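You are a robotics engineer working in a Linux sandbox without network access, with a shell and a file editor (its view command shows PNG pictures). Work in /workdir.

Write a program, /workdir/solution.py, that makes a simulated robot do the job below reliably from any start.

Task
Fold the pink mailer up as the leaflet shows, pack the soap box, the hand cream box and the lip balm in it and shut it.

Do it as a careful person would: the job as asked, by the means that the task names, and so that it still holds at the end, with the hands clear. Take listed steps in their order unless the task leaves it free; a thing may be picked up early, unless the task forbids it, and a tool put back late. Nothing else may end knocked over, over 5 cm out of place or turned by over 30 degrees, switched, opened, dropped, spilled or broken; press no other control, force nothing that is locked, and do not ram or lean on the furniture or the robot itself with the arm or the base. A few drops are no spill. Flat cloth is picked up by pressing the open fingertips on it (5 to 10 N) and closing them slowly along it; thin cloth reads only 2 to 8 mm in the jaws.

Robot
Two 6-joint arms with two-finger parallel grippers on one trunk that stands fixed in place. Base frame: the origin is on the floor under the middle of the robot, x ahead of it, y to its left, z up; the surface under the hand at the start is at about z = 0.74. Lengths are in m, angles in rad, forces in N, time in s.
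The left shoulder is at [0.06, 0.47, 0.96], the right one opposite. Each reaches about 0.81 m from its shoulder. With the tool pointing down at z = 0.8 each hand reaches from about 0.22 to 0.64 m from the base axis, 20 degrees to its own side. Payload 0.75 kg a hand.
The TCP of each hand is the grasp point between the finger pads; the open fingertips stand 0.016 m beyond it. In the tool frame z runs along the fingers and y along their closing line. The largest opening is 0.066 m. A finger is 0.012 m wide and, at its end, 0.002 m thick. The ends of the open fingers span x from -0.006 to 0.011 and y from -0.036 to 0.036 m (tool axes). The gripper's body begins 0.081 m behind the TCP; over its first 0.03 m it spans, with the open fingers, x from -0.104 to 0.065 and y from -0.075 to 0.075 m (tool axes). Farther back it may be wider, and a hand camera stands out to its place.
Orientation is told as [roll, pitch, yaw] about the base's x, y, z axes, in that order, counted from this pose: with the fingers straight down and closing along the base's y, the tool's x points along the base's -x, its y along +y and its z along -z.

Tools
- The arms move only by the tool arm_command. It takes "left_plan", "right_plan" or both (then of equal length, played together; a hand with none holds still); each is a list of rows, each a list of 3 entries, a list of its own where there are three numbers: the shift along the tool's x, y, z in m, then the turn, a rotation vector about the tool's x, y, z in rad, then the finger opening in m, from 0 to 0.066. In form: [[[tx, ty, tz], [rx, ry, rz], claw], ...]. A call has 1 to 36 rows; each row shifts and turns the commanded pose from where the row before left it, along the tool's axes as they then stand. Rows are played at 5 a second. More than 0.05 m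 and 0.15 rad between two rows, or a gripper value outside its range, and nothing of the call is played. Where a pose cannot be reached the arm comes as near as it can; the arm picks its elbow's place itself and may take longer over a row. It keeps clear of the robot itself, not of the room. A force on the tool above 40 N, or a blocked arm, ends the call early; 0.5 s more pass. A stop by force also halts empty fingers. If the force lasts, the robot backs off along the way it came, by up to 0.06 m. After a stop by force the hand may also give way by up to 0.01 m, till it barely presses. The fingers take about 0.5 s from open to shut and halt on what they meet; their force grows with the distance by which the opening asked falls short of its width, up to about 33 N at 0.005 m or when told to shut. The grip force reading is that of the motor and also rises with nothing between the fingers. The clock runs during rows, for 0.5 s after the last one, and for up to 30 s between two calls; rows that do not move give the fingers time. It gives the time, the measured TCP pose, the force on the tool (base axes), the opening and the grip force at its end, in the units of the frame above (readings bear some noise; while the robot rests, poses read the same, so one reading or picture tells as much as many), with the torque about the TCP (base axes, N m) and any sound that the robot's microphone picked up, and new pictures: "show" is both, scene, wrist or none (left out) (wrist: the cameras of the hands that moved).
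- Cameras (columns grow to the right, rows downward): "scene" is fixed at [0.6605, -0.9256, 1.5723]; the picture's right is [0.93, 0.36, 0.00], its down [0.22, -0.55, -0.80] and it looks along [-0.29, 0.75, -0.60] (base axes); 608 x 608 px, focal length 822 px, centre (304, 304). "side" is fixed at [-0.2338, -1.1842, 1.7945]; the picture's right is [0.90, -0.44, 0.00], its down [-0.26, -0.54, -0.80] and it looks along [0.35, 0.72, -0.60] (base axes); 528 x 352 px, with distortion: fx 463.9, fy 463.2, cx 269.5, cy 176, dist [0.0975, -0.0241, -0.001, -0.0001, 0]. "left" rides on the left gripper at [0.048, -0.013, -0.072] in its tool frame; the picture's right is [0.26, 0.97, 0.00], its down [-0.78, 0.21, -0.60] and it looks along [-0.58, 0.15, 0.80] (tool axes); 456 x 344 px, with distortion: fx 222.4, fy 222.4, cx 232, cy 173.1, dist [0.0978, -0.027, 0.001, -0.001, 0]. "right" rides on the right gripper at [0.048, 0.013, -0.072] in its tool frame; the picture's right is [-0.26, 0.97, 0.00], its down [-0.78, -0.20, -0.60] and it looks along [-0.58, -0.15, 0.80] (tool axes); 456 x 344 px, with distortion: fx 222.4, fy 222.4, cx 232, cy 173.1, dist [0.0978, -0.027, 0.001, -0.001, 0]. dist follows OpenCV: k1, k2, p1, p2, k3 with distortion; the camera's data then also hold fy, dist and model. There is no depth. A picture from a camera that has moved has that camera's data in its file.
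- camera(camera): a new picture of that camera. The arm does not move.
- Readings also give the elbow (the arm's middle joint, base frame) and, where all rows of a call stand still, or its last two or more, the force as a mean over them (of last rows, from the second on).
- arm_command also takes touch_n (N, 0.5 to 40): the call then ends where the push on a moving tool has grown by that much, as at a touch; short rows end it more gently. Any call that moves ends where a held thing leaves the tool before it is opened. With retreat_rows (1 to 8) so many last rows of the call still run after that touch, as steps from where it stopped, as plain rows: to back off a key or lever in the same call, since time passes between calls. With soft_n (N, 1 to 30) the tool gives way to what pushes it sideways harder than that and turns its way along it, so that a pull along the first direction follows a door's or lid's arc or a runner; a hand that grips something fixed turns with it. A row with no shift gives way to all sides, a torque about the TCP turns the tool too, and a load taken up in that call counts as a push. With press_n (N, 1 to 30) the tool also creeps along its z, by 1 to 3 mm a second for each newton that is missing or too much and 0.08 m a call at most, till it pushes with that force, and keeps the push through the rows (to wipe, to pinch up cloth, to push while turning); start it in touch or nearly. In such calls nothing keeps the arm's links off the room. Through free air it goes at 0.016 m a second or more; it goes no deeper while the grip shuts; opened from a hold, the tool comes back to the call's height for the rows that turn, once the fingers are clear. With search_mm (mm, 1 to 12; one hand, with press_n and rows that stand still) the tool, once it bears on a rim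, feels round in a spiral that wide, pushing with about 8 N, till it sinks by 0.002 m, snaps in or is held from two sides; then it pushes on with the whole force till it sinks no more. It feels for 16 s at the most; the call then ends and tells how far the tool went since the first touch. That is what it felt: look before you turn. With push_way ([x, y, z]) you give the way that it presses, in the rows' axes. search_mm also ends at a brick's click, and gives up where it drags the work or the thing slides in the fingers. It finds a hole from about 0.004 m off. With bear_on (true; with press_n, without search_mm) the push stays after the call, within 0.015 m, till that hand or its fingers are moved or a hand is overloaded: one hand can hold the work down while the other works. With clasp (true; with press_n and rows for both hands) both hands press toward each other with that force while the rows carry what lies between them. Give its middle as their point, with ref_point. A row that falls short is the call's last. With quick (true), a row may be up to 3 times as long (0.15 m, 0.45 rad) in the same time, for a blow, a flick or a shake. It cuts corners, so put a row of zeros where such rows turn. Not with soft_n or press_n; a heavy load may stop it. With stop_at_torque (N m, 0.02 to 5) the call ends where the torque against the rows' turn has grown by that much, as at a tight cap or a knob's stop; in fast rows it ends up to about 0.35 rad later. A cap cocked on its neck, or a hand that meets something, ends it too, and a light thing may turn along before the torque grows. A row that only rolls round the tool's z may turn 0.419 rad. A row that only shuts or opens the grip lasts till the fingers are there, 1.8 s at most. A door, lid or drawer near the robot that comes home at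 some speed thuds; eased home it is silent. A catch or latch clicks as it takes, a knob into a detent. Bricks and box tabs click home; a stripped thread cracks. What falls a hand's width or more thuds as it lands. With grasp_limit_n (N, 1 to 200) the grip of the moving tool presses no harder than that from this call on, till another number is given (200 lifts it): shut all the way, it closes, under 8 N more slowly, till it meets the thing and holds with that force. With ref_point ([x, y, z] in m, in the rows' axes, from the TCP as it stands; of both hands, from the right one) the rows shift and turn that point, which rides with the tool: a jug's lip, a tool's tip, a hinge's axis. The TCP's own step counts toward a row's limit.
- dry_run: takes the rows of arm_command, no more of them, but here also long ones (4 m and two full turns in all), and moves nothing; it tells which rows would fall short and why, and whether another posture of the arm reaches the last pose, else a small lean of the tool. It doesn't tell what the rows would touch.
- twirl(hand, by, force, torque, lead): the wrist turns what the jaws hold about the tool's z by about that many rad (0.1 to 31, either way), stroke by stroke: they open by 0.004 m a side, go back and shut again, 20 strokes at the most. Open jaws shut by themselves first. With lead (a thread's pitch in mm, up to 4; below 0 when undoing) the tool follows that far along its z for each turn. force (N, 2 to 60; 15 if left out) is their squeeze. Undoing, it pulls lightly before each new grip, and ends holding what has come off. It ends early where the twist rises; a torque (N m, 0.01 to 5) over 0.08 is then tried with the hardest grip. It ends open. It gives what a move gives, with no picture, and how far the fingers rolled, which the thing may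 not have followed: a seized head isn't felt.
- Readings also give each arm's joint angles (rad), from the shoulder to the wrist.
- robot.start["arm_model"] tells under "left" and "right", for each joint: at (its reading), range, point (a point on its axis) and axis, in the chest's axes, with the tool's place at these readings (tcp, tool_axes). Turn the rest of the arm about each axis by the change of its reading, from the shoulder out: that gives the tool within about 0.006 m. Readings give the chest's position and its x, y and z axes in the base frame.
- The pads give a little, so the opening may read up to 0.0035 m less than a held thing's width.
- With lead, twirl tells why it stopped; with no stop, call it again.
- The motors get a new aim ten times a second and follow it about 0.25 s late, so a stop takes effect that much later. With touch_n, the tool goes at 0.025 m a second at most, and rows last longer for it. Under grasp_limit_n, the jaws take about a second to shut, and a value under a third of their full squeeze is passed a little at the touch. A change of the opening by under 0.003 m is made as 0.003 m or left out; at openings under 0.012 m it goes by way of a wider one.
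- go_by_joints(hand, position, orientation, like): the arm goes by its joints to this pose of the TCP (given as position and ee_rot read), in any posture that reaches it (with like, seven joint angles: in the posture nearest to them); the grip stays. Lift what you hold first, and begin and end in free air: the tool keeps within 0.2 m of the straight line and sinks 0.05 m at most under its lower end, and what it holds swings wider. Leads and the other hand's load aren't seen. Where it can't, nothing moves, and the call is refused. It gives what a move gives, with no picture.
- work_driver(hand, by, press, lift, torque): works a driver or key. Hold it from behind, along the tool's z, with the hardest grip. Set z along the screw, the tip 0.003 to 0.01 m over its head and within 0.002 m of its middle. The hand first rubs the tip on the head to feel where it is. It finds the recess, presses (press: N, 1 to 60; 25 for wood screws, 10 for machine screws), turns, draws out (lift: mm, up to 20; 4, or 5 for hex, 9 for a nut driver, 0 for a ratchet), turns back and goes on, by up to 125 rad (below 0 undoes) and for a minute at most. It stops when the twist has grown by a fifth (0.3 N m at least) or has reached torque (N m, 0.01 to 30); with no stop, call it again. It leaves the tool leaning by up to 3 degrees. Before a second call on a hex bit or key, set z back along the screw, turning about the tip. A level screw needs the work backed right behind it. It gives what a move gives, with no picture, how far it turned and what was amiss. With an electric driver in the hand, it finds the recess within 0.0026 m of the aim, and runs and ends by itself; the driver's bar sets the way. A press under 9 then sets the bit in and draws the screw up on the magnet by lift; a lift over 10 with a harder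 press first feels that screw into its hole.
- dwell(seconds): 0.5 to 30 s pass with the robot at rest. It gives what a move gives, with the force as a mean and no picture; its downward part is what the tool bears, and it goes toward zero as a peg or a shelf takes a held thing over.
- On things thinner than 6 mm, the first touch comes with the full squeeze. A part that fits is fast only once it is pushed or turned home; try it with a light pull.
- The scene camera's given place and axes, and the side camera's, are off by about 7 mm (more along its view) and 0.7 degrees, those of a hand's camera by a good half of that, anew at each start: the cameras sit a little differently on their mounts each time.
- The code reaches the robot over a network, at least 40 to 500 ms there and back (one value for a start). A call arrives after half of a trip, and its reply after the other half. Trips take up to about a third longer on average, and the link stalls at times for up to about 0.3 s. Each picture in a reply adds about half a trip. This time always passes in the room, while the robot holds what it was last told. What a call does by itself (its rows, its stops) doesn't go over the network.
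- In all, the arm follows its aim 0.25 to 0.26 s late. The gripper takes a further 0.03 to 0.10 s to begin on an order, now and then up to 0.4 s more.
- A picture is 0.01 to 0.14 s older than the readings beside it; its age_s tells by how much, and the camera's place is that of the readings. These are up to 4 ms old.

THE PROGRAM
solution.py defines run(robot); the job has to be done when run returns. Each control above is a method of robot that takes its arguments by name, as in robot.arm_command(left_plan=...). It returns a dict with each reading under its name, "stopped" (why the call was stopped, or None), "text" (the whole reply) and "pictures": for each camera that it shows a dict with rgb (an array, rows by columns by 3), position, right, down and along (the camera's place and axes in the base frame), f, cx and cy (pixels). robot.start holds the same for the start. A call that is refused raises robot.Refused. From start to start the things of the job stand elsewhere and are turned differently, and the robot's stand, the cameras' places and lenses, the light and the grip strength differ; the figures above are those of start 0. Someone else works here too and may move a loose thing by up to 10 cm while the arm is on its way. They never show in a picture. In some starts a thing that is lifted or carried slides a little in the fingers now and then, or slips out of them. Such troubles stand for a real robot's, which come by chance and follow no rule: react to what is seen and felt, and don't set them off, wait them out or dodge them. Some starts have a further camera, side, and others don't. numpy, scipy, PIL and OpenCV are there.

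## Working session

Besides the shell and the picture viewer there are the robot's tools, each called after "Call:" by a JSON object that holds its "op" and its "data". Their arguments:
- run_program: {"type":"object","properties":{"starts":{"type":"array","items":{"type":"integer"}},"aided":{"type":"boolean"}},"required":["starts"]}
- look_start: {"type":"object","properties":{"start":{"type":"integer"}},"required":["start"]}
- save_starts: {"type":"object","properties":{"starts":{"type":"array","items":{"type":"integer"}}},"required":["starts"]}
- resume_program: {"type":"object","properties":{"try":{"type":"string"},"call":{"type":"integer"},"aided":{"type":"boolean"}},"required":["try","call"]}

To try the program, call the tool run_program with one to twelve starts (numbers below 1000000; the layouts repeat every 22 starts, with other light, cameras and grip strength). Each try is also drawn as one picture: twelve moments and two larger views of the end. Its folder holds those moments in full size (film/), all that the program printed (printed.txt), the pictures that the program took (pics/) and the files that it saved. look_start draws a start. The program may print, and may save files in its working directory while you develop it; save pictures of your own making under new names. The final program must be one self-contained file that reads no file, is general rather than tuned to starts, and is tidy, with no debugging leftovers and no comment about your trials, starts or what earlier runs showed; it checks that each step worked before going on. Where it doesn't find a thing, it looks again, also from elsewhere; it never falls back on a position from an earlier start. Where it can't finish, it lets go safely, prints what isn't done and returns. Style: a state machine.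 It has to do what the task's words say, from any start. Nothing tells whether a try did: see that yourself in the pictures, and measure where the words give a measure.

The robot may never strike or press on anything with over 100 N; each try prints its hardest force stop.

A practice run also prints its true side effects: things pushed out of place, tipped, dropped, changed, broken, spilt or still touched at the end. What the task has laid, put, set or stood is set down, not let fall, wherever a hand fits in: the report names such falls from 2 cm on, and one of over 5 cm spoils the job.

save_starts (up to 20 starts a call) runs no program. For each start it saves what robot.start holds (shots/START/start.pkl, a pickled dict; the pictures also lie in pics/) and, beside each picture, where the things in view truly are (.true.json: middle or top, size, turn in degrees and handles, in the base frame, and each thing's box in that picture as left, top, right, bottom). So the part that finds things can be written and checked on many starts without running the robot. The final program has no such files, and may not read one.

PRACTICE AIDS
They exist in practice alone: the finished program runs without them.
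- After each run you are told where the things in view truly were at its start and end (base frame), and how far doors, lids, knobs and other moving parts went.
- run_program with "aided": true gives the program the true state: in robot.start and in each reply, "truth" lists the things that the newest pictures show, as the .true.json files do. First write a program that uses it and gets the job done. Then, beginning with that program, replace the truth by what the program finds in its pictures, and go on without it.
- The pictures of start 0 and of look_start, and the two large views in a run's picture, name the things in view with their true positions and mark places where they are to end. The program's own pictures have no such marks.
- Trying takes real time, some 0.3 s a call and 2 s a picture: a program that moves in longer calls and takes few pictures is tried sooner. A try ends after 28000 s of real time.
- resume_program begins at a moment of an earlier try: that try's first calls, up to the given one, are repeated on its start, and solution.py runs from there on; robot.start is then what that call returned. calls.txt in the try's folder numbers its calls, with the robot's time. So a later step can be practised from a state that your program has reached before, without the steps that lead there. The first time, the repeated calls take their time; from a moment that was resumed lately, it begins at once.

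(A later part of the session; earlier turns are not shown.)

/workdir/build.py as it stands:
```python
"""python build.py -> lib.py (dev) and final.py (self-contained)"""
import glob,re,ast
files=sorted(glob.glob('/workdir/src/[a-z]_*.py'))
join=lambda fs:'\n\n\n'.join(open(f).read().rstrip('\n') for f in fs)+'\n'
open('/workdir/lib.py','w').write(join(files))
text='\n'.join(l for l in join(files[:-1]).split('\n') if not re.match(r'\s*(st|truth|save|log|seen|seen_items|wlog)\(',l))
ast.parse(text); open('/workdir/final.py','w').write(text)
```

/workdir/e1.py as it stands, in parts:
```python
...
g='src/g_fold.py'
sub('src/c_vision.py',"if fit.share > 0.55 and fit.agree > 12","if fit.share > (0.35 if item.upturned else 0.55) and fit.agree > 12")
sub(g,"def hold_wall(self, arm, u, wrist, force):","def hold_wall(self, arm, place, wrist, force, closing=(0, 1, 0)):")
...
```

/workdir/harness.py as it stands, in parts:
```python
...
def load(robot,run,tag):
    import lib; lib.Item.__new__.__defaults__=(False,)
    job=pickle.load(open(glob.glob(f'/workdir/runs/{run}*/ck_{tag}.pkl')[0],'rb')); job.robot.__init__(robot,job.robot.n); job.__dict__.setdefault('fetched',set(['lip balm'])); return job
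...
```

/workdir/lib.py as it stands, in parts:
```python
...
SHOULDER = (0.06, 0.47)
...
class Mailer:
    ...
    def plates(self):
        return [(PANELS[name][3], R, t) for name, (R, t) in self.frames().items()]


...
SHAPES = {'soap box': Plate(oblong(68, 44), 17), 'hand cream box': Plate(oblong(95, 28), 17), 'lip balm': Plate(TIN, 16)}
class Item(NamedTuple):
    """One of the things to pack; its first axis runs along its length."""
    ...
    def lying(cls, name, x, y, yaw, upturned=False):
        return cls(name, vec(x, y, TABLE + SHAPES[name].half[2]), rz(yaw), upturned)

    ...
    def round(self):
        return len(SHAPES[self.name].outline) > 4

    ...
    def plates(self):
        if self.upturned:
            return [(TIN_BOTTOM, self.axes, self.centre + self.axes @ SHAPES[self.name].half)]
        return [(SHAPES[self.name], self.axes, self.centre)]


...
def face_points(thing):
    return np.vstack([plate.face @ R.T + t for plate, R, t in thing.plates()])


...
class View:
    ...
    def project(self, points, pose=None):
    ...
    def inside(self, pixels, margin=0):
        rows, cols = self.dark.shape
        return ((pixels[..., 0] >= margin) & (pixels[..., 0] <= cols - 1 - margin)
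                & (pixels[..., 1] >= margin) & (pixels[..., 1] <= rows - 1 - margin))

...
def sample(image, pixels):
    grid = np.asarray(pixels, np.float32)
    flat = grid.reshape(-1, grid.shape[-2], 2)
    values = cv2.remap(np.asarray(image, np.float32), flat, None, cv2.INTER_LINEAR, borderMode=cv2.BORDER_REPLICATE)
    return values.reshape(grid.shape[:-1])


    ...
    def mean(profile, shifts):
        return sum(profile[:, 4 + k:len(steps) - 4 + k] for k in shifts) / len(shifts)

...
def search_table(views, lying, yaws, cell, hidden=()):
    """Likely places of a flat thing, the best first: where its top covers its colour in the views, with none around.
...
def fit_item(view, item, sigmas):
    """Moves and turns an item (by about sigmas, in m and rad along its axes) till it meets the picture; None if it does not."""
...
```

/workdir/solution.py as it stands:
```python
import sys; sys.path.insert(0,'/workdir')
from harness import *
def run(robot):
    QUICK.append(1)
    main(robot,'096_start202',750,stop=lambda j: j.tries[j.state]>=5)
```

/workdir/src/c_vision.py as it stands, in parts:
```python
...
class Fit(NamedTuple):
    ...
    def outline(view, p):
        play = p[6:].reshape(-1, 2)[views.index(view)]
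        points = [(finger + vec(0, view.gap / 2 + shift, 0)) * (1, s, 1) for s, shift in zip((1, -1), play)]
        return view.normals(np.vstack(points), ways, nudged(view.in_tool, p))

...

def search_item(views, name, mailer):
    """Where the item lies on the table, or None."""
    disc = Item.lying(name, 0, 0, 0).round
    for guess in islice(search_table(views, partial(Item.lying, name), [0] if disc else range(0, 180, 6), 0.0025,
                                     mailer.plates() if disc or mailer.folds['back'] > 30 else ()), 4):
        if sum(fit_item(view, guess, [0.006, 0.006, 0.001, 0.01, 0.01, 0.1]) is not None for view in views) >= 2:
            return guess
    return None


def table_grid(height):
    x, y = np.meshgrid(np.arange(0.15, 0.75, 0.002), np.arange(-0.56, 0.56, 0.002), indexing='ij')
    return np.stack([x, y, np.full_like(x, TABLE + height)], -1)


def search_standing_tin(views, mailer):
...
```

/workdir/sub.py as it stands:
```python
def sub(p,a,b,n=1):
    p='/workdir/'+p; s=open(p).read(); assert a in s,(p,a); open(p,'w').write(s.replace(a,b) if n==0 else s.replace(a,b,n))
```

```bash
cd /workdir; cat > t51.py <<'E'
import sys,pickle,glob,numpy as np,cv2,time,os
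import harness, lib
from lib import *
L=[]
lib.log=lambda *a: L.append(a)
from multiprocessing import Pool
def one(f):
    views=pickle.load(open(f,'rb')); k=int(f[-7:-4])
    g=[g for g in sorted(glob.glob(os.path.dirname(f)+'/views_*.pkl')) if int(g[-7:-4])<k]
    if g: m=pickle.load(open(g[-1],'rb'))[1]
    else: m=pickle.load(open(sorted(glob.glob(os.path.dirname(f)+'/ck_*.pkl'),key=lambda s:int(s.split('_')[-1][:-4]))[2],'rb')).mailer
    if m is None: return []
    out=[]
    for name in SHAPES:
        disc=name=='lip balm'
        for n,guess in enumerate(islice(search_table(views, partial(Item.lying, name), [0] if disc else range(0, 180, 6), 0.0025, m.plates() if disc or m.folds['back'] > 30 else ()), 8)):
            peak=float(L[-1][1][:4]); rows=[]
            for view in views:
                it=fit_item(view, guess, [0.006, 0.006, 0.001, 0.01, 0.01, 0.1]); sh,ag=L[-1][1].split('/')
                px=view.project(face_points(guess)+(0,0,.008)); ins=view.inside(px)&(sample(view.dark,px)<.5)
                rows.append((view.arm is not None,it is not None,float(sh),int(ag),ins.mean(),(sample(view.tints[name],px)*ins).sum()/max(ins.sum(),1),(sample(view.bare&(view.tints[name]<.5),px)*ins).mean(),np.linalg.norm(L[-1][2][:2])))
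            out.append((f,name,n,guess.centre[:2],peak,np.array(rows,float)))
    return out
with Pool(2) as p:
    R=sum(p.map(one,sorted(sum((glob.glob(f'runs/{r}*/scan_*.pkl') for r in sys.argv[1:]),[]))),[])
pickle.dump(R,open('v/cands.pkl','wb'))
E
python t51.py 092 095 096; cat > t52.py <<'E'
import pickle,numpy as np
R=pickle.load(open('v/cands.pkl','rb'))
for f,name,n,c,peak,r in R:
    ok=r[:,1].sum()
    if ok>=2 and (ok<4 or r[:,6].max()>.4 or abs(c[1])>.47) or ok==1 and r[:,6].max()<.7: print(f[5:17]+f[-8:-4],name[:4],n,c.round(2),peak,'ok',int(ok),'of',(r[:,4]>.6).sum(),'bare hand %.2f room %.2f'%(r[r[:,0]>0,6].max(),r[r[:,0]==0,6].max()))
E
python t52.py
```

```text
095_start131_040 lip  1 [ 0.7  -0.13] 0.46 ok 1 of 2 bare hand 0.00 room 0.32
095_start131_040 lip  2 [0.54 0.18] 0.43 ok 5 of 6 bare hand 0.24 room 0.90
095_start131_076 hand 1 [ 0.4  -0.53] 0.43 ok 2 of 4 bare hand 0.15 room 0.75
095_start131_076 lip  3 [0.54 0.18] 0.36 ok 4 of 5 bare hand 0.32 room 0.87
095_start131_098 hand 0 [ 0.39 -0.3 ] 0.56 ok 6 of 6 bare hand 0.50 room 0.29
095_start131_098 lip  2 [0.54 0.18] 0.38 ok 3 of 5 bare hand 0.08 room 0.83
095_start131_724 hand 0 [ 0.4  -0.54] 0.46 ok 1 of 5 bare hand 0.12 room 0.61
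095_start131_724 lip  3 [0.55 0.27] 0.34 ok 3 of 5 bare hand 0.09 room 0.69
095_start131_754 lip  2 [0.55 0.27] 0.33 ok 3 of 5 bare hand 0.08 room 0.88
095_start131_784 hand 0 [ 0.4  -0.53] 0.23 ok 2 of 5 bare hand 0.33 room 0.67
095_start131_784 lip  2 [0.55 0.27] 0.32 ok 3 of 5 bare hand 0.25 room 0.71
095_start177_040 hand 0 [ 0.44 -0.36] 0.48 ok 5 of 6 bare hand 0.62 room 0.21
095_start177_040 hand 1 [ 0.46 -0.52] 0.33 ok 2 of 4 bare hand 0.46 room 0.23
095_start177_040 lip  0 [0.58 0.28] 0.87 ok 3 of 4 bare hand 0.06 room 0.08
095_start177_040 lip  3 [ 0.34 -0.53] 0.14 ok 1 of 4 bare hand 0.58 room 0.32
095_start177_586 lip  0 [0.58 0.28] 0.86 ok 3 of 4 bare hand 0.04 room 0.04
095_start179_040 lip  1 [ 0.46 -0.58] 0.71 ok 1 of 2 bare hand 0.17 room 0.00
095_start179_633 hand 0 [ 0.46 -0.48] 0.39 ok 2 of 2 bare hand 0.25 room 0.42
095_start180_040 lip  2 [0.57 0.24] 0.51 ok 3 of 5 bare hand 0.06 room 0.54
095_start180_040 lip  4 [ 0.34 -0.49] 0.2 ok 1 of 4 bare hand 0.57 room 0.41
095_start184_040 hand 1 [ 0.4  -0.54] 0.5 ok 2 of 2 bare hand 0.29 room 0.10
095_start184_040 lip  3 [ 0.64 -0.06] 0.46 ok 1 of 4 bare hand 0.01 room 0.10
095_start184_040 lip  5 [ 0.29 -0.54] 0.27 ok 2 of 4 bare hand 0.37 room 0.12
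095_start186_040 hand 1 [ 0.51 -0.54] 0.53 ok 1 of 3 bare hand 0.26 room 0.16
095_start191_607 hand 0 [ 0.41 -0.49] 0.61 ok 1 of 2 bare hand 0.25 room 0.04
095_start191_607 lip  5 [ 0.3  -0.49] 0.16 ok 1 of 5 bare hand 0.37 room 0.51
095_start193_040 lip  4 [ 0.4 -0.6] 0.28 ok 1 of 3 bare hand 0.27 room 0.15
095_start193_040 lip  5 [ 0.29 -0.54] 0.14 ok 1 of 4 bare hand 0.51 room 0.41
095_start193_637 lip  5 [ 0.4 -0.6] 0.3 ok 1 of 2 bare hand 0.10 room 0.17
095_start195_040 hand 1 [ 0.51 -0.53] 0.56 ok 2 of 2 bare hand 0.24 room 0.22
095_start195_040 lip  0 [0.44 0.35] 0.59 ok 5 of 6 bare hand 0.60 room 0.12
095_start197_040 hand 0 [ 0.42 -0.24] 0.59 ok 6 of 6 bare hand 0.46 room 0.11
095_start197_040 hand 1 [ 0.41 -0.53] 0.28 ok 2 of 5 bare hand 0.55 room 0.44
095_start197_040 lip  1 [0.67 0.1 ] 0.57 ok 1 of 4 bare hand 0.16 room 0.03
096_start200_040 lip  3 [0.66 0.27] 0.35 ok 1 of 4 bare hand 0.14 room 0.66
096_start201_040 hand 1 [ 0.46 -0.49] 0.38 ok 2 of 4 bare hand 0.62 room 0.07
096_start201_040 lip  1 [ 0.46 -0.55] 0.45 ok 1 of 3 bare hand 0.41 room 0.16
096_start201_040 lip  2 [0.68 0.21] 0.36 ok 1 of 3 bare hand 0.10 room 0.67
096_start201_040 lip  3 [ 0.34 -0.49] 0.14 ok 1 of 4 bare hand 0.67 room 0.42
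096_start202_040 hand 0 [ 0.35 -0.27] 0.45 ok 5 of 6 bare hand 0.77 room 0.13
096_start202_040 lip  0 [0.57 0.24] 0.85 ok 3 of 4 bare hand 0.08 room 0.08
096_start202_640 hand 0 [ 0.46 -0.49] 0.65 ok 1 of 2 bare hand 0.19 room 0.10
096_start202_640 lip  0 [0.57 0.28] 0.84 ok 3 of 3 bare hand 0.09 room 0.11
096_start202_640 lip  3 [ 0.34 -0.49] 0.31 ok 1 of 3 bare hand 0.42 room 0.33
096_start202_668 lip  0 [0.57 0.28] 0.85 ok 3 of 5 bare hand 0.08 room 0.21
096_start202_668 lip  2 [ 0.46 -0.55] 0.2 ok 1 of 3 bare hand 0.40 room 0.00
096_start202_732 hand 0 [ 0.46 -0.48] 0.6 ok 1 of 2 bare hand 0.14 room 0.14
096_start202_732 lip  3 [ 0.34 -0.49] 0.28 ok 1 of 3 bare hand 0.42 room 0.33
096_start202_766 lip  1 [ 0.46 -0.55] 0.23 ok 1 of 3 bare hand 0.39 room 0.00
096_start202_795 lip  1 [ 0.46 -0.55] 0.2 ok 1 of 3 bare hand 0.37 room 0.00
096_start202_819 lip  2 [ 0.35 -0.48] 0.17 ok 1 of 4 bare hand 0.48 room 0.28
096_start203_040 hand 1 [ 0.4  -0.54] 0.29 ok 1 of 2 bare hand 0.44 room 0.12
096_start203_040 lip  0 [0.65 0.05] 0.63 ok 1 of 4 bare hand 0.03 room 0.15
096_start203_634 hand 0 [ 0.4  -0.55] 0.82 ok 1 of 3 bare hand 0.13 room 0.04
096_start203_634 lip  1 [0.65 0.06] 0.57 ok 1 of 4 bare hand 0.16 room 0.04
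096_start204_040 hand 1 [ 0.46 -0.48] 0.2 ok 1 of 5 bare hand 0.66 room 0.47
096_start204_040 lip  3 [ 0.46 -0.54] 0.24 ok 1 of 5 bare hand 0.37 room 0.17
096_start205_040 hand 1 [ 0.46 -0.49] 0.23 ok 1 of 5 bare hand 0.70 room 0.29
096_start205_040 lip  0 [0.48 0.23] 0.71 ok 5 of 6 bare hand 0.52 room 0.02
096_start205_062 hand 1 [ 0.46 -0.49] 0.44 ok 2 of 4 bare hand 0.17 room 0.25
096_start206_040 hand 0 [ 0.4  -0.32] 0.57 ok 5 of 6 bare hand 0.57 room 0.09
096_start206_040 hand 1 [ 0.4  -0.53] 0.2 ok 1 of 5 bare hand 0.44 room 0.44
096_start206_079 hand 0 [ 0.43 -0.33] 0.6 ok 4 of 5 bare hand 0.71 room 0.00
096_start206_079 hand 1 [ 0.4  -0.53] 0.53 ok 2 of 4 bare hand 0.16 room 0.45
096_start207_040 hand 1 [ 0.45 -0.49] 0.41 ok 1 of 4 bare hand 0.65 room 0.13
096_start207_040 lip  1 [0.6  0.24] 0.58 ok 2 of 4 bare hand 0.11 room 0.49
096_start207_067 hand 1 [ 0.45 -0.49] 0.71 ok 2 of 3 bare hand 0.04 room 0.03
096_start207_067 lip  3 [0.6  0.23] 0.46 ok 2 of 3 bare hand 0.02 room 0.69
096_start208_040 hand 1 [ 0.5  -0.54] 0.6 ok 2 of 3 bare hand 0.20 room 0.12
096_start208_040 lip  0 [0.57 0.21] 0.77 ok 3 of 4 bare hand 0.18 room 0.10
096_start208_070 hand 1 [ 0.5  -0.54] 0.75 ok 3 of 3 bare hand 0.04 room 0.02
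096_start208_070 lip  0 [0.65 0.18] 0.53 ok 2 of 3 bare hand 0.05 room 0.39
096_start209_040 hand 1 [ 0.41 -0.54] 0.4 ok 1 of 4 bare hand 0.38 room 0.10
096_start209_040 lip  3 [0.41 0.19] 0.46 ok 3 of 5 bare hand 0.64 room 0.02
096_start210_040 hand 1 [ 0.46 -0.49] 0.26 ok 1 of 3 bare hand 0.65 room 0.00
096_start210_040 lip  0 [0.56 0.32] 0.86 ok 3 of 4 bare hand 0.15 room 0.04
```

```bash
cd /workdir; cat > /tmp/e.py <<'E'
from sub import sub
s=open('src/c_vision.py').read()
a=s.index('def search_item'); b=s.index('def table_grid')
s=s[:a]+'''def search_item(views, name, mailer):
    """Where the item lies on the table, or None."""
    def witnesses(guess):
        """How many views show its outline; far to the side they all look the same way, and a tall thing may pass for a long one."""
        count = sum(fit_item(view, guess, [0.006, 0.006, 0.001, 0.01, 0.01, 0.1]) is not None for view in views)
        return count / 2 if abs(guess.centre[1]) > SHOULDER[1] else count

    disc = Item.lying(name, 0, 0, 0).round
    guesses = search_table(views, partial(Item.lying, name), [0] if disc else range(0, 180, 6), 0.0025,
                           mailer.plates() if disc or mailer.folds['back'] > 30 else ())
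    best = max(islice(guesses, 8), key=witnesses, default=None)
    return best if best and witnesses(best) >= 2 else None


'''+s[b:]
open('src/c_vision.py','w').write(s)
E
PYTHONPATH=. python /tmp/e.py; python build.py; cat > t52.py <<'E'
import pickle,numpy as np,glob,json
R=pickle.load(open('v/cands.pkl','rb'))
print(min(abs(c[1]) for f,name,n,c,peak,r in R if r[:,1].sum()>=1 and abs(c[1])>.43))
P={}
for f in glob.glob('shots/*/pics/*scene.true.json')+glob.glob('shots/*/pics/*side.true.json')+glob.glob('shots/*/pics/*right.true.json'):
    T=json.load(open(f)); T=T if isinstance(T,list) else T.get('things',T)
    for t in T:
        if 'mailer' not in t['name'] and 'centre' in t: P.setdefault(t['name'],[]).append(t['centre'])
for n,p in P.items(): print(n,np.min(p,0),np.max(p,0),len(p))
E
python t52.py
```

```text
0.43999999999997785
soap box [ 0.283 -0.422  0.748] [ 0.573 -0.199  0.748] 66
hand cream box [ 0.283 -0.384  0.748] [ 0.65  -0.157  0.748] 66
lip balm [0.267 0.186 0.748] [0.6   0.419 0.748] 66
caddy handle [ 0.325 -0.455  0.812] [ 0.425 -0.355  0.812] 51
orange bottle [ 0.405 -0.515  0.782] [ 0.455 -0.465  0.782] 21
```

```bash
cd /workdir; cat > /tmp/e.py <<'E'
from sub import sub
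sub('src/c_vision.py','''        """How many views show its outline; far to the side they all look the same way, and a tall thing may pass for a long one."""
        count = sum(fit_item(view, guess, [0.006, 0.006, 0.001, 0.01, 0.01, 0.1]) is not None for view in views)
        return count / 2 if abs(guess.centre[1]) > SHOULDER[1] else count
''','''        """How many views show its outline. Far to the side one less counts: all look the same way, so a tall thing may pass for it."""
        count = sum(fit_item(view, guess, [0.006, 0.006, 0.001, 0.01, 0.01, 0.1]) is not None for view in views)
        return count - (abs(guess.centre[1]) > 0.43)
''')
E
PYTHONPATH=. python /tmp/e.py; python build.py; cat > t52.py <<'E'
import pickle,numpy as np,itertools
R=pickle.load(open('v/cands.pkl','rb'))
for (f,name),g in itertools.groupby(R,key=lambda r:r[:2]):
    g=list(g); old=next((c for _,_,n,c,p,r in g if n<4 and r[:,1].sum()>=2),None)
    b=max(g,key=lambda a:a[5][:,1].sum()-(abs(a[3][1])>.43)); new=b[3] if b[5][:,1].sum()-(abs(b[3][1])>.43)>=2 else None
    if (old is None)!=(new is None) or old is not None and np.abs(old-new).max()>0: print(f,name,old,new)
E
python t52.py; for s in 204; do ./lv.sh 096 $s 180 240 170; done
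```

```text
runs/095_start131/scan_784.pkl hand cream box [ 0.4    -0.5325] None
runs/095_start179/scan_633.pkl hand cream box [ 0.46 -0.48] None
== 188 fold the front wall (0) t=325
#198 pinched l tip [76.5 97. 88.8] lag [1.5 1.2 -2.3] F [-3.9 0.7 0.3] gap 1.9
 #202 SEEN 0.404 0.012 2 share 0.92 n 1013 err 2 3 -0|
 borne 22 [0.2 0.6 0.7] [3.6 -3.6 19.8]
#222 front (45, 6) r tip [-72.7 71.9 28.1] lag [-23.9 10.4 3.2] F [0.9 -0.6 -1.9] gap 49.4
#223 front (108, 8) r tip [-12.1 63.2 48.4] lag [-30.3 16.7 0.2] F [-2.4 -5. 0.3] gap 32.7
#224 front (142, 10) r tip [2.4 63.6 22.6] lag [-21.1 16. 10.4] F [0.6 -0.6 0.7] gap 32.7
#226 front (74, 0) r tip [-70.4 78.7 38.9] lag [-1.6 1. 9.7] F [2.5 5.3 0. ] gap 32.7
 #235 SEEN 0.418 0.011 3 share 0.90 n 1725 err 1 2 -0| back 73/? lid -15/? L.front ear -1/? L.wing 13/12 R.front ear 2/1
== 235 fold the front wall (1) t=410
 borne 7 [0.1 0.1 0.8] [2. -1.7 8.5]
 borne 7 [-0.2 0.4 -0.2] [-0.2 -1.4 12.2]
#248 slid l tip [-8.2 145.6 1.7] lag [1. -0.5 0.3] F [4.3 -2.1 5.7] gap 0.0
#248 slid r tip [-6. -147.3 4. ] lag [-1.2 1.6 -0.7] F [5.1 -0.2 5.7] gap 0.0
 #258 SEEN 0.405 0.019 1 share 0.87 n 1612 err 2 2 1|
#266 pinched l tip [87. 97.6 84.7] lag [1.2 0.7 -1.3] F [-3.3 1.2 4. ] gap 1.9
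 #270 SEEN 0.395 0.014 2 share 0.61 n 689 err -1 2 0| lid -15/-6
 borne 22 [0.6 -1.5 4. ] [4.5 -4.5 17.4]
#284 front (45, 6) r tip [-95.5 78.9 21.2] lag [-1.5 2.4 10.2] F [-2.6 -0.1 -5.1] gap 49.8
#285 front (108, 8) r tip [-35.2 78.1 47.2] lag [-7.2 1.7 1.7] F [-6.4 -3.7 1.2] gap 32.3
#286 front (142, 10) r tip [-9.4 74.6 33.5] lag [-8.8 5.1 -0.3] F [-6.3 -5. 13.9] gap 31.9
#288 front (74, 0) r tip [-70.1 77.6 39.1] lag [-1.4 2. 9.6] F [3.1 5.4 -1.1] gap 31.9
 #297 SEEN 0.416 0.013 8 share 0.87 n 1615 err 1 1 0| front 88/86 back 65/? L.front ear -5/-6 L.wing 12/11 R.front ear -6/-6
```

```bash
cd /workdir; python build.py; python lint.py; cp final.py solution.py; cp -r src src_098; wc solution.py; grep -n "log(\|st(self\|truth\|wlog\|seen(" solution.py | head
```

```text
undefined {'trouble'}
2010 lines; >130: 48 max 161
  2009  12511 105928 solution.py
213:        logs = np.log(smooth + 6)
1010:    def against(self, panel, folds, place, wrist, closing, gap, finger=0, force=0, off=0):
1046:    def insist(self, arm, ways, limit=22):
```

Call:
{"op": "run_program", "data": {"starts": [300,301,302,303,304,305,306,307,308,309,310]}}

```text
start 300: the program ran to its end; ended at 1299 s after 677 calls; force stops 0; side effects: none; picture: runs/098_start300/film.png
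truly, at the start (base frame, m): pink mailer middle [0.325, -0.003, 0.741], turned -73.0 degrees; soap box middle [0.283, -0.339, 0.748], turned -116.0 degrees; pink mailer inside top [0.329, -0.002, 0.743], turned -73.0 degrees; hand cream box middle [0.446, -0.337, 0.748], turned 117.0 degrees; lip balm middle [0.37, 0.24, 0.748], turned -12.0 degrees; pink mailer back wall middle [0.409, 0.023, 0.741], turned to -0.0 degrees (shut 90.0, open 0.0); pink mailer left outer wall middle [0.287, 0.121, 0.741], turned to -0.0 degrees (shut 90.0, open 0.0); pink mailer left back ear middle [0.372, 0.137, 0.741], turned to 0.0 degrees (shut 90.0, open 0.0); pink mailer front wall middle [0.241, -0.029, 0.741], turned to 0.0 degrees (shut 90.0, open 0.0); pink mailer right inner wall middle [0.384, -0.194, 0.741], turned to 0.0 degrees (shut 90.0, open 0.0); pink mailer right wall top middle [0.374, -0.161, 0.741], turned to 0.0 degrees (shut 90.0, open 0.0); pink mailer left wall top middle [0.276, 0.154, 0.741], turned to 0.0 degrees (shut 90.0, open 0.0); pink mailer lid middle [0.492, 0.048, 0.741], turned to -0.0 degrees (shut 90.0, open 0.0); pink mailer right outer wall middle [0.363, -0.128, 0.741], turned to -0.0 degrees (shut 90.0, open 0.0); pink mailer left front ear middle [0.207, 0.086, 0.741], turned to -0.0 degrees (shut 90.0, open 0.0); pink mailer right back ear middle [0.443, -0.092, 0.741], turned to 0.0 degrees (shut 90.0, open 0.0)
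truly, at the end (base frame, m): caddy handle middle [0.325, -0.455, 0.812], turned 180.0 degrees; pink mailer left wall top middle [0.411, 0.104, 0.804], turned to 93.9 degrees (shut 90.0, open 0.0); pink mailer right wall top middle [0.405, -0.087, 0.804], turned to 93.1 degrees (shut 90.0, open 0.0); pink mailer left outer wall middle [0.411, 0.107, 0.773], turned to 89.6 degrees (shut 90.0, open 0.0); pink mailer left lid wing middle [0.412, 0.096, 0.779], turned to 89.0 degrees (shut 90.0, open 0.0); pink mailer left inner wall middle [0.411, 0.1, 0.773], turned to 85.4 degrees (shut 90.0, open 0.0); pink mailer right outer wall middle [0.405, -0.09, 0.773], turned to 89.6 degrees (shut 90.0, open 0.0); orange bottle middle [0.405, -0.515, 0.782], turned -90.0 degrees; pink mailer right lid wing middle [0.407, -0.079, 0.779], turned to 87.9 degrees (shut 90.0, open 0.0); pink mailer right inner wall middle [0.405, -0.083, 0.773], turned to 87.3 degrees (shut 90.0, open 0.0); purple cap middle [0.295, -0.535, 0.754], turned 180.0 degrees; pink mailer lid middle [0.409, 0.008, 0.802], turned to 91.5 degrees (shut 90.0, open 0.0); pink mailer front wall middle [0.351, 0.01, 0.773], turned to 89.4 degrees (shut 90.0, open 0.0); pink mailer tuck flap middle [0.354, 0.01, 0.772], turned to 88.1 degrees (shut 90.0, open 0.0); purple bottle middle [0.405, -0.59, 0.782], turned -90.0 degrees; green cap middle [0.295, -0.605, 0.754], turned 180.0 degrees
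truly, parts that move: pink mailer back wall turns from 90 (shut) to 0 (open) degrees: -0 at the start, -0.1 to 117.8 on the way, 90.9 at the end; pink mailer left outer wall turns from 90 (shut) to 0 (open) degrees: -0 at the start, -4.1 to 90.4 on the way, 89.6 at the end; pink mailer left back ear turns from 90 (shut) to 0 (open) degrees: 0 at the start, -6 to 132.2 on the way, 89.5 at the end; pink mailer front wall turns from 90 (shut) to 0 (open) degrees: 0 at the start, 0 to 146.7 on the way, 89.4 at the end; pink mailer right inner wall turns from 90 (shut) to 0 (open) degrees: 0 at the start, -0.1 to 110.8 on the way, 87.3 at the end; pink mailer right wall top turns from 90 (shut) to 0 (open) degrees: 0 at the start, -0.7 to 93.1 on the way, 93.1 at the end; pink mailer left wall top turns from 90 (shut) to 0 (open) degrees: 0 at the start, 0 to 97 on the way, 93.9 at the end; pink mailer lid turns from 90 (shut) to 0 (open) degrees: -0 at the start, -23.9 to 91.5 on the way, 91.5 at the end

start 301: the program ran to its end; ended at 1540 s after 743 calls; force stops 0; side effects: none; picture: runs/098_start301/film.png
truly, at the start (base frame, m): pink mailer middle [0.332, 0.022, 0.741], turned -100.0 degrees; soap box middle [0.489, -0.23, 0.748], turned -61.0 degrees; pink mailer inside top [0.336, 0.021, 0.743], turned -100.0 degrees; hand cream box middle [0.32, -0.329, 0.748], turned 170.0 degrees; lip balm middle [0.343, 0.357, 0.748], turned -38.0 degrees; pink mailer right wall top middle [0.303, -0.141, 0.741], turned to 0.0 degrees (shut 90.0, open 0.0); pink mailer right outer wall middle [0.309, -0.106, 0.741], turned to -0.0 degrees (shut 90.0, open 0.0); pink mailer right inner wall middle [0.297, -0.174, 0.741], turned to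 0.0 degrees (shut 90.0, open 0.0); pink mailer right back ear middle [0.396, -0.112, 0.741], turned to 0.0 degrees (shut 90.0, open 0.0); pink mailer front wall middle [0.246, 0.037, 0.741], turned to 0.0 degrees (shut 90.0, open 0.0); pink mailer right front ear middle [0.226, -0.081, 0.741], turned to -0.0 degrees (shut 90.0, open 0.0); pink mailer left front ear middle [0.269, 0.155, 0.741], turned to -0.0 degrees (shut 90.0, open 0.0); pink mailer left outer wall middle [0.356, 0.149, 0.741], turned to -0.0 degrees (shut 90.0, open 0.0); pink mailer right lid wing middle [0.485, -0.118, 0.741], turned to 0.0 degrees (shut 90.0, open 0.0); pink mailer left wall top middle [0.362, 0.184, 0.741], turned to 0.0 degrees (shut 90.0, open 0.0); pink mailer back wall middle [0.419, 0.006, 0.741], turned to -0.0 degrees (shut 90.0, open 0.0)
truly, at the end (base frame, m): caddy handle middle [0.325, -0.405, 0.812], turned 180.0 degrees; pink mailer left wall top middle [0.418, 0.119, 0.805], turned to 88.8 degrees (shut 90.0, open 0.0); orange bottle middle [0.405, -0.465, 0.782], turned -90.0 degrees; pink mailer left outer wall middle [0.418, 0.123, 0.773], turned to 89.6 degrees (shut 90.0, open 0.0); purple cap middle [0.295, -0.485, 0.754], turned 180.0 degrees; pink mailer left lid wing middle [0.419, 0.111, 0.779], turned to 89.0 degrees (shut 90.0, open 0.0); pink mailer left inner wall middle [0.418, 0.115, 0.774], turned to 90.5 degrees (shut 90.0, open 0.0); pink mailer right wall top middle [0.402, -0.07, 0.804], turned to 94.9 degrees (shut 90.0, open 0.0); pink mailer right outer wall middle [0.402, -0.074, 0.773], turned to 89.6 degrees (shut 90.0, open 0.0); pink mailer right lid wing middle [0.404, -0.063, 0.779], turned to 88.3 degrees (shut 90.0, open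 0.0); pink mailer right inner wall middle [0.403, -0.067, 0.773], turned to 85.1 degrees (shut 90.0, open 0.0); purple bottle middle [0.405, -0.54, 0.782], turned -90.0 degrees; green cap middle [0.295, -0.555, 0.754], turned 180.0 degrees; pink mailer lid middle [0.411, 0.024, 0.802], turned to 91.5 degrees (shut 90.0, open 0.0); pink mailer front wall middle [0.353, 0.029, 0.773], turned to 89.4 degrees (shut 90.0, open 0.0); pink mailer back wall middle [0.466, 0.02, 0.773], turned to 90.9 degrees (shut 90.0, open 0.0)
truly, parts that move: pink mailer right wall top turns from 90 (shut) to 0 (open) degrees: 0 at the start, 0 to 95 on the way, 94.9 at the end; pink mailer right outer wall turns from 90 (shut) to 0 (open) degrees: -0 at the start, -0.2 to 90.4 on the way, 89.6 at the end; pink mailer right inner wall turns from 90 (shut) to 0 (open) degrees: 0 at the start, -0.1 to 106.6 on the way, 85.1 at the end; pink mailer right back ear turns from 90 (shut) to 0 (open) degrees: 0 at the start, -1 to 137.1 on the way, 89.5 at the end; pink mailer front wall turns from 90 (shut) to 0 (open) degrees: 0 at the start, 0 to 145.2 on the way, 89.4 at the end; pink mailer right front ear turns from 90 (shut) to 0 (open) degrees: -0 at the start, -20 to 145.8 on the way, 89.5 at the end; pink mailer left front ear turns from 90 (shut) to 0 (open) degrees: -0 at the start, -20 to 141.7 on the way, 89.5 at the end; pink mailer left outer wall turns from 90 (shut) to 0 (open) degrees: -0 at the start, -6.1 to 90.4 on the way, 89.6 at the end
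make room: an item slipped out of the fingers
make room: the soap box is not where it was

start 302: the program ran to its end; ended at 1428 s after 755 calls; force stops 0; side effects: none; picture: runs/098_start302/film.png
truly, at the start (base frame, m): pink mailer middle [0.362, 0.064, 0.741], turned -126.0 degrees; soap box middle [0.346, -0.317, 0.748], turned -17.0 degrees; pink mailer inside top [0.365, 0.062, 0.743], turned -126.0 degrees; hand cream box middle [0.367, -0.205, 0.748], turned -19.0 degrees; lip balm middle [0.583, 0.257, 0.748], turned -178.0 degrees; pink mailer front wall middle [0.291, 0.116, 0.741], turned to 0.0 degrees (shut 90.0, open 0.0); pink mailer left front ear middle [0.363, 0.212, 0.741], turned to -0.0 degrees (shut 90.0, open 0.0); pink mailer left outer wall middle [0.439, 0.169, 0.741], turned to -0.0 degrees (shut 90.0, open 0.0); pink mailer left wall top middle [0.459, 0.197, 0.741], turned to 0.0 degrees (shut 90.0, open 0.0); pink mailer right inner wall middle [0.245, -0.097, 0.741], turned to 0.0 degrees (shut 90.0, open 0.0); pink mailer right front ear middle [0.222, 0.018, 0.741], turned to -0.0 degrees (shut 90.0, open 0.0); pink mailer right wall top middle [0.265, -0.069, 0.741], turned to 0.0 degrees (shut 90.0, open 0.0); pink mailer back wall middle [0.433, 0.012, 0.741], turned to -0.0 degrees (shut 90.0, open 0.0); pink mailer right outer wall middle [0.286, -0.041, 0.741], turned to -0.0 degrees (shut 90.0, open 0.0); pink mailer left inner wall middle [0.48, 0.225, 0.741], turned to 0.0 degrees (shut 90.0, open 0.0); pink mailer left back ear middle [0.503, 0.11, 0.741], turned to 0.0 degrees (shut 90.0, open 0.0)
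truly, at the end (base frame, m): caddy handle middle [0.375, -0.405, 0.812], turned 180.0 degrees; pink mailer left wall top middle [0.421, 0.123, 0.804], turned to 90.6 degrees (shut 90.0, open 0.0); purple cap middle [0.345, -0.485, 0.754], turned 180.0 degrees; pink mailer left outer wall middle [0.421, 0.126, 0.773], turned to 89.6 degrees (shut 90.0, open 0.0); orange bottle middle [0.455, -0.465, 0.782], turned -90.0 degrees; pink mailer left lid wing middle [0.422, 0.115, 0.779], turned to 89.0 degrees (shut 90.0, open 0.0); pink mailer left inner wall middle [0.421, 0.119, 0.773], turned to 88.7 degrees (shut 90.0, open 0.0); pink mailer right wall top middle [0.42, -0.068, 0.804], turned to 94.7 degrees (shut 90.0, open 0.0); pink mailer right outer wall middle [0.42, -0.071, 0.773], turned to 89.6 degrees (shut 90.0, open 0.0); pink mailer right lid wing middle [0.421, -0.06, 0.779], turned to 88.0 degrees (shut 90.0, open 0.0); pink mailer right inner wall middle [0.42, -0.064, 0.773], turned to 85.5 degrees (shut 90.0, open 0.0); green cap middle [0.345, -0.555, 0.754], turned 180.0 degrees; purple bottle middle [0.455, -0.54, 0.782], turned -90.0 degrees; pink mailer lid middle [0.421, 0.027, 0.802], turned to 91.3 degrees (shut 90.0, open 0.0); pink mailer front wall middle [0.364, 0.028, 0.773], turned to 89.2 degrees (shut 90.0, open 0.0); pink mailer back wall middle [0.477, 0.027, 0.773], turned to 91.1 degrees (shut 90.0, open 0.0)
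truly, parts that move: pink mailer front wall turns from 90 (shut) to 0 (open) degrees: 0 at the start, 0 to 145 on the way, 89.2 at the end; pink mailer left front ear turns from 90 (shut) to 0 (open) degrees: -0 at the start, -19.6 to 145.8 on the way, 89.5 at the end; pink mailer left outer wall turns from 90 (shut) to 0 (open) degrees: -0 at the start, -4.4 to 90.4 on the way, 89.6 at the end; pink mailer left wall top turns from 90 (shut) to 0 (open) degrees: 0 at the start, 0 to 98.8 on the way, 90.6 at the end; pink mailer right inner wall turns from 90 (shut) to 0 (open) degrees: 0 at the start, 0 to 105.5 on the way, 85.5 at the end; pink mailer right front ear turns from 90 (shut) to 0 (open) degrees: -0 at the start, -19.6 to 147.2 on the way, 89.5 at the end; pink mailer right wall top turns from 90 (shut) to 0 (open) degrees: 0 at the start, 0 to 99.3 on the way, 94.7 at the end; pink mailer back wall turns from 90 (shut) to 0 (open) degrees: -0 at the start, -0 to 114.3 on the way, 91.1 at the end

start 303: the program ran to its end; ended at 1443 s after 711 calls; force stops 0; side effects: none; picture: runs/098_start303/film.png
truly, at the start (base frame, m): pink mailer middle [0.278, 0.0, 0.741], turned -70.0 degrees; soap box middle [0.438, -0.354, 0.748], turned -117.0 degrees; pink mailer inside top [0.282, 0.001, 0.743], turned -70.0 degrees; hand cream box middle [0.286, -0.289, 0.748], turned -147.0 degrees; lip balm middle [0.531, 0.343, 0.748], turned 126.0 degrees; pink mailer right inner wall middle [0.347, -0.187, 0.741], turned to 0.0 degrees (shut 90.0, open 0.0); pink mailer left back ear middle [0.318, 0.142, 0.741], turned to 0.0 degrees (shut 90.0, open 0.0); pink mailer right wall top middle [0.335, -0.155, 0.741], turned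 to 0.0 degrees (shut 90.0, open 0.0); pink mailer right outer wall middle [0.323, -0.122, 0.741], turned to -0.0 degrees (shut 90.0, open 0.0); pink mailer left lid wing middle [0.404, 0.164, 0.741], turned to 0.0 degrees (shut 90.0, open 0.0); pink mailer back wall middle [0.361, 0.03, 0.741], turned to -0.0 degrees (shut 90.0, open 0.0); pink mailer left outer wall middle [0.233, 0.122, 0.741], turned to -0.0 degrees (shut 90.0, open 0.0); pink mailer left wall top middle [0.221, 0.154, 0.741], turned to 0.0 degrees (shut 90.0, open 0.0); pink mailer lid middle [0.442, 0.06, 0.741], turned to -0.0 degrees (shut 90.0, open 0.0); pink mailer right back ear middle [0.401, -0.083, 0.741], turned to 0.0 degrees (shut 90.0, open 0.0); pink mailer right front ear middle [0.239, -0.143, 0.741], turned to -0.0 degrees (shut 90.0, open 0.0)
truly, at the end (base frame, m): caddy handle middle [0.325, -0.455, 0.812], turned 180.0 degrees; pink mailer left wall top middle [0.418, 0.107, 0.804], turned to 92.6 degrees (shut 90.0, open 0.0); pink mailer right wall top middle [0.418, -0.084, 0.804], turned to 94.9 degrees (shut 90.0, open 0.0); pink mailer left outer wall middle [0.418, 0.11, 0.773], turned to 89.6 degrees (shut 90.0, open 0.0); pink mailer left lid wing middle [0.42, 0.099, 0.779], turned to 89.0 degrees (shut 90.0, open 0.0); pink mailer left inner wall middle [0.418, 0.103, 0.773], turned to 86.7 degrees (shut 90.0, open 0.0); orange bottle middle [0.405, -0.515, 0.782], turned -90.0 degrees; pink mailer right outer wall middle [0.418, -0.087, 0.773], turned to 89.6 degrees (shut 90.0, open 0.0); pink mailer right lid wing middle [0.419, -0.076, 0.779], turned to 88.2 degrees (shut 90.0, open 0.0); pink mailer right inner wall middle [0.418, -0.08, 0.773], turned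 to 85.3 degrees (shut 90.0, open 0.0); purple cap middle [0.295, -0.535, 0.754], turned 180.0 degrees; pink mailer lid middle [0.419, 0.012, 0.802], turned to 91.5 degrees (shut 90.0, open 0.0); pink mailer front wall middle [0.361, 0.012, 0.773], turned to 89.4 degrees (shut 90.0, open 0.0); pink mailer tuck flap middle [0.364, 0.012, 0.772], turned to 88.1 degrees (shut 90.0, open 0.0); purple bottle middle [0.405, -0.59, 0.782], turned -90.0 degrees; green cap middle [0.295, -0.605, 0.754], turned 180.0 degrees
truly, parts that move: pink mailer right inner wall turns from 90 (shut) to 0 (open) degrees: 0 at the start, -0.1 to 107 on the way, 85.3 at the end; pink mailer left back ear turns from 90 (shut) to 0 (open) degrees: 0 at the start, -6.2 to 139.9 on the way, 89.5 at the end; pink mailer right wall top turns from 90 (shut) to 0 (open) degrees: 0 at the start, 0 to 95 on the way, 94.9 at the end; pink mailer right outer wall turns from 90 (shut) to 0 (open) degrees: -0 at the start, -0 to 90.2 on the way, 89.6 at the end; pink mailer left lid wing turns from 90 (shut) to 0 (open) degrees: 0 at the start, 0 to 89.8 on the way, 89 at the end; pink mailer back wall turns from 90 (shut) to 0 (open) degrees: -0 at the start, -0 to 114.1 on the way, 90.9 at the end; pink mailer left outer wall turns from 90 (shut) to 0 (open) degrees: -0 at the start, -2.3 to 90.4 on the way, 89.6 at the end; pink mailer left wall top turns from 90 (shut) to 0 (open) degrees: 0 at the start, 0 to 97.3 on the way, 92.6 at the end

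start 304: the program ran to its end; ended at 1410 s after 719 calls; force stops 0; side effects: none; picture: runs/098_start304/film.png
truly, at the start (base frame, m): pink mailer middle [0.243, -0.075, 0.741], turned -98.0 degrees; soap box middle [0.47, -0.339, 0.748], turned -57.0 degrees; pink mailer inside top [0.247, -0.075, 0.743], turned -98.0 degrees; hand cream box middle [0.363, -0.316, 0.748], turned 87.0 degrees; lip balm middle [0.425, 0.203, 0.748], turned -38.0 degrees; caddy handle middle [0.325, -0.455, 0.812], turned 180.0 degrees; pink mailer right lid wing middle [0.402, -0.207, 0.741], turned to 0.0 degrees (shut 90.0, open 0.0); pink mailer right back ear middle [0.314, -0.205, 0.741], turned to 0.0 degrees (shut 90.0, open 0.0); pink mailer left outer wall middle [0.261, 0.054, 0.741], turned to -0.0 degrees (shut 90.0, open 0.0); pink mailer left wall top middle [0.265, 0.089, 0.741], turned to 0.0 degrees (shut 90.0, open 0.0); pink mailer left back ear middle [0.345, 0.033, 0.741], turned to 0.0 degrees (shut 90.0, open 0.0); pink mailer left inner wall middle [0.27, 0.122, 0.741], turned to 0.0 degrees (shut 90.0, open 0.0); pink mailer right inner wall middle [0.217, -0.272, 0.741], turned to 0.0 degrees (shut 90.0, open 0.0); pink mailer right wall top middle [0.222, -0.238, 0.741], turned to 0.0 degrees (shut 90.0, open 0.0); orange bottle middle [0.405, -0.515, 0.782], turned -90.0 degrees; pink mailer left front ear middle [0.173, 0.055, 0.741], turned to -0.0 degrees (shut 90.0, open 0.0)
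truly, at the end (base frame, m): caddy handle middle [0.325, -0.455, 0.812], turned 180.0 degrees; pink mailer left wall top middle [0.409, 0.116, 0.804], turned to 93.9 degrees (shut 90.0, open 0.0); pink mailer left outer wall middle [0.409, 0.12, 0.773], turned to 89.6 degrees (shut 90.0, open 0.0); pink mailer left lid wing middle [0.409, 0.108, 0.779], turned to 89.0 degrees (shut 90.0, open 0.0); pink mailer left inner wall middle [0.408, 0.112, 0.773], turned to 85.5 degrees (shut 90.0, open 0.0); pink mailer right wall top middle [0.393, -0.073, 0.804], turned to 94.9 degrees (shut 90.0, open 0.0); orange bottle middle [0.405, -0.515, 0.782], turned -90.0 degrees; pink mailer right outer wall middle [0.393, -0.077, 0.773], turned to 89.6 degrees (shut 90.0, open 0.0); pink mailer right lid wing middle [0.395, -0.066, 0.779], turned to 88.3 degrees (shut 90.0, open 0.0); pink mailer right inner wall middle [0.393, -0.07, 0.773], turned to 85.1 degrees (shut 90.0, open 0.0); purple cap middle [0.295, -0.535, 0.754], turned 180.0 degrees; pink mailer lid middle [0.401, 0.021, 0.802], turned to 91.5 degrees (shut 90.0, open 0.0); pink mailer front wall middle [0.344, 0.026, 0.773], turned to 89.3 degrees (shut 90.0, open 0.0); pink mailer tuck flap middle [0.347, 0.026, 0.772], turned to 88.1 degrees (shut 90.0, open 0.0); purple bottle middle [0.405, -0.59, 0.782], turned -90.0 degrees; green cap middle [0.295, -0.605, 0.754], turned 180.0 degrees
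truly, parts that move: pink mailer right lid wing turns from 90 (shut) to 0 (open) degrees: 0 at the start, 0 to 90 on the way, 88.3 at the end; pink mailer right back ear turns from 90 (shut) to 0 (open) degrees: 0 at the start, -1.1 to 136.3 on the way, 89.5 at the end; pink mailer left outer wall turns from 90 (shut) to 0 (open) degrees: -0 at the start, -3.1 to 90.4 on the way, 89.6 at the end; pink mailer left wall top turns from 90 (shut) to 0 (open) degrees: 0 at the start, -0.4 to 98.9 on the way, 93.9 at the end; pink mailer left back ear turns from 90 (shut) to 0 (open) degrees: 0 at the start, -6.8 to 138.7 on the way, 89.5 at the end; pink mailer left inner wall turns from 90 (shut) to 0 (open) degrees: 0 at the start, 0 to 109.3 on the way, 85.5 at the end; pink mailer right inner wall turns from 90 (shut) to 0 (open) degrees: 0 at the start, 0 to 108.5 on the way, 85.1 at the end; pink mailer right wall top turns from 90 (shut) to 0 (open) degrees: 0 at the start, 0 to 99 on the way, 94.9 at the end

start 305: the program ran to its end; ended at 1531 s after 721 calls; force stops 0; side effects: none; picture: runs/098_start305/film.png
truly, at the start (base frame, m): pink mailer middle [0.346, 0.015, 0.741], turned -102.0 degrees; soap box middle [0.335, -0.309, 0.748], turned 0.0 degrees; pink mailer inside top [0.35, 0.014, 0.743], turned -102.0 degrees; hand cream box middle [0.629, -0.304, 0.748], turned 140.0 degrees; lip balm middle [0.446, 0.354, 0.748], turned -1.0 degrees; pink mailer right wall top middle [0.313, -0.147, 0.741], turned to 0.0 degrees (shut 90.0, open 0.0); pink mailer right outer wall middle [0.32, -0.112, 0.741], turned to -0.0 degrees (shut 90.0, open 0.0); pink mailer right inner wall middle [0.306, -0.18, 0.741], turned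 to 0.0 degrees (shut 90.0, open 0.0); pink mailer right back ear middle [0.407, -0.12, 0.741], turned to 0.0 degrees (shut 90.0, open 0.0); pink mailer left outer wall middle [0.372, 0.142, 0.741], turned to -0.0 degrees (shut 90.0, open 0.0); pink mailer left front ear middle [0.285, 0.15, 0.741], turned to -0.0 degrees (shut 90.0, open 0.0); pink mailer right front ear middle [0.237, -0.085, 0.741], turned to -0.0 degrees (shut 90.0, open 0.0); pink mailer left wall top middle [0.379, 0.176, 0.741], turned to 0.0 degrees (shut 90.0, open 0.0); pink mailer left inner wall middle [0.386, 0.21, 0.741], turned to 0.0 degrees (shut 90.0, open 0.0); pink mailer front wall middle [0.26, 0.033, 0.741], turned to 0.0 degrees (shut 90.0, open 0.0); pink mailer left back ear middle [0.455, 0.115, 0.741], turned to 0.0 degrees (shut 90.0, open 0.0)
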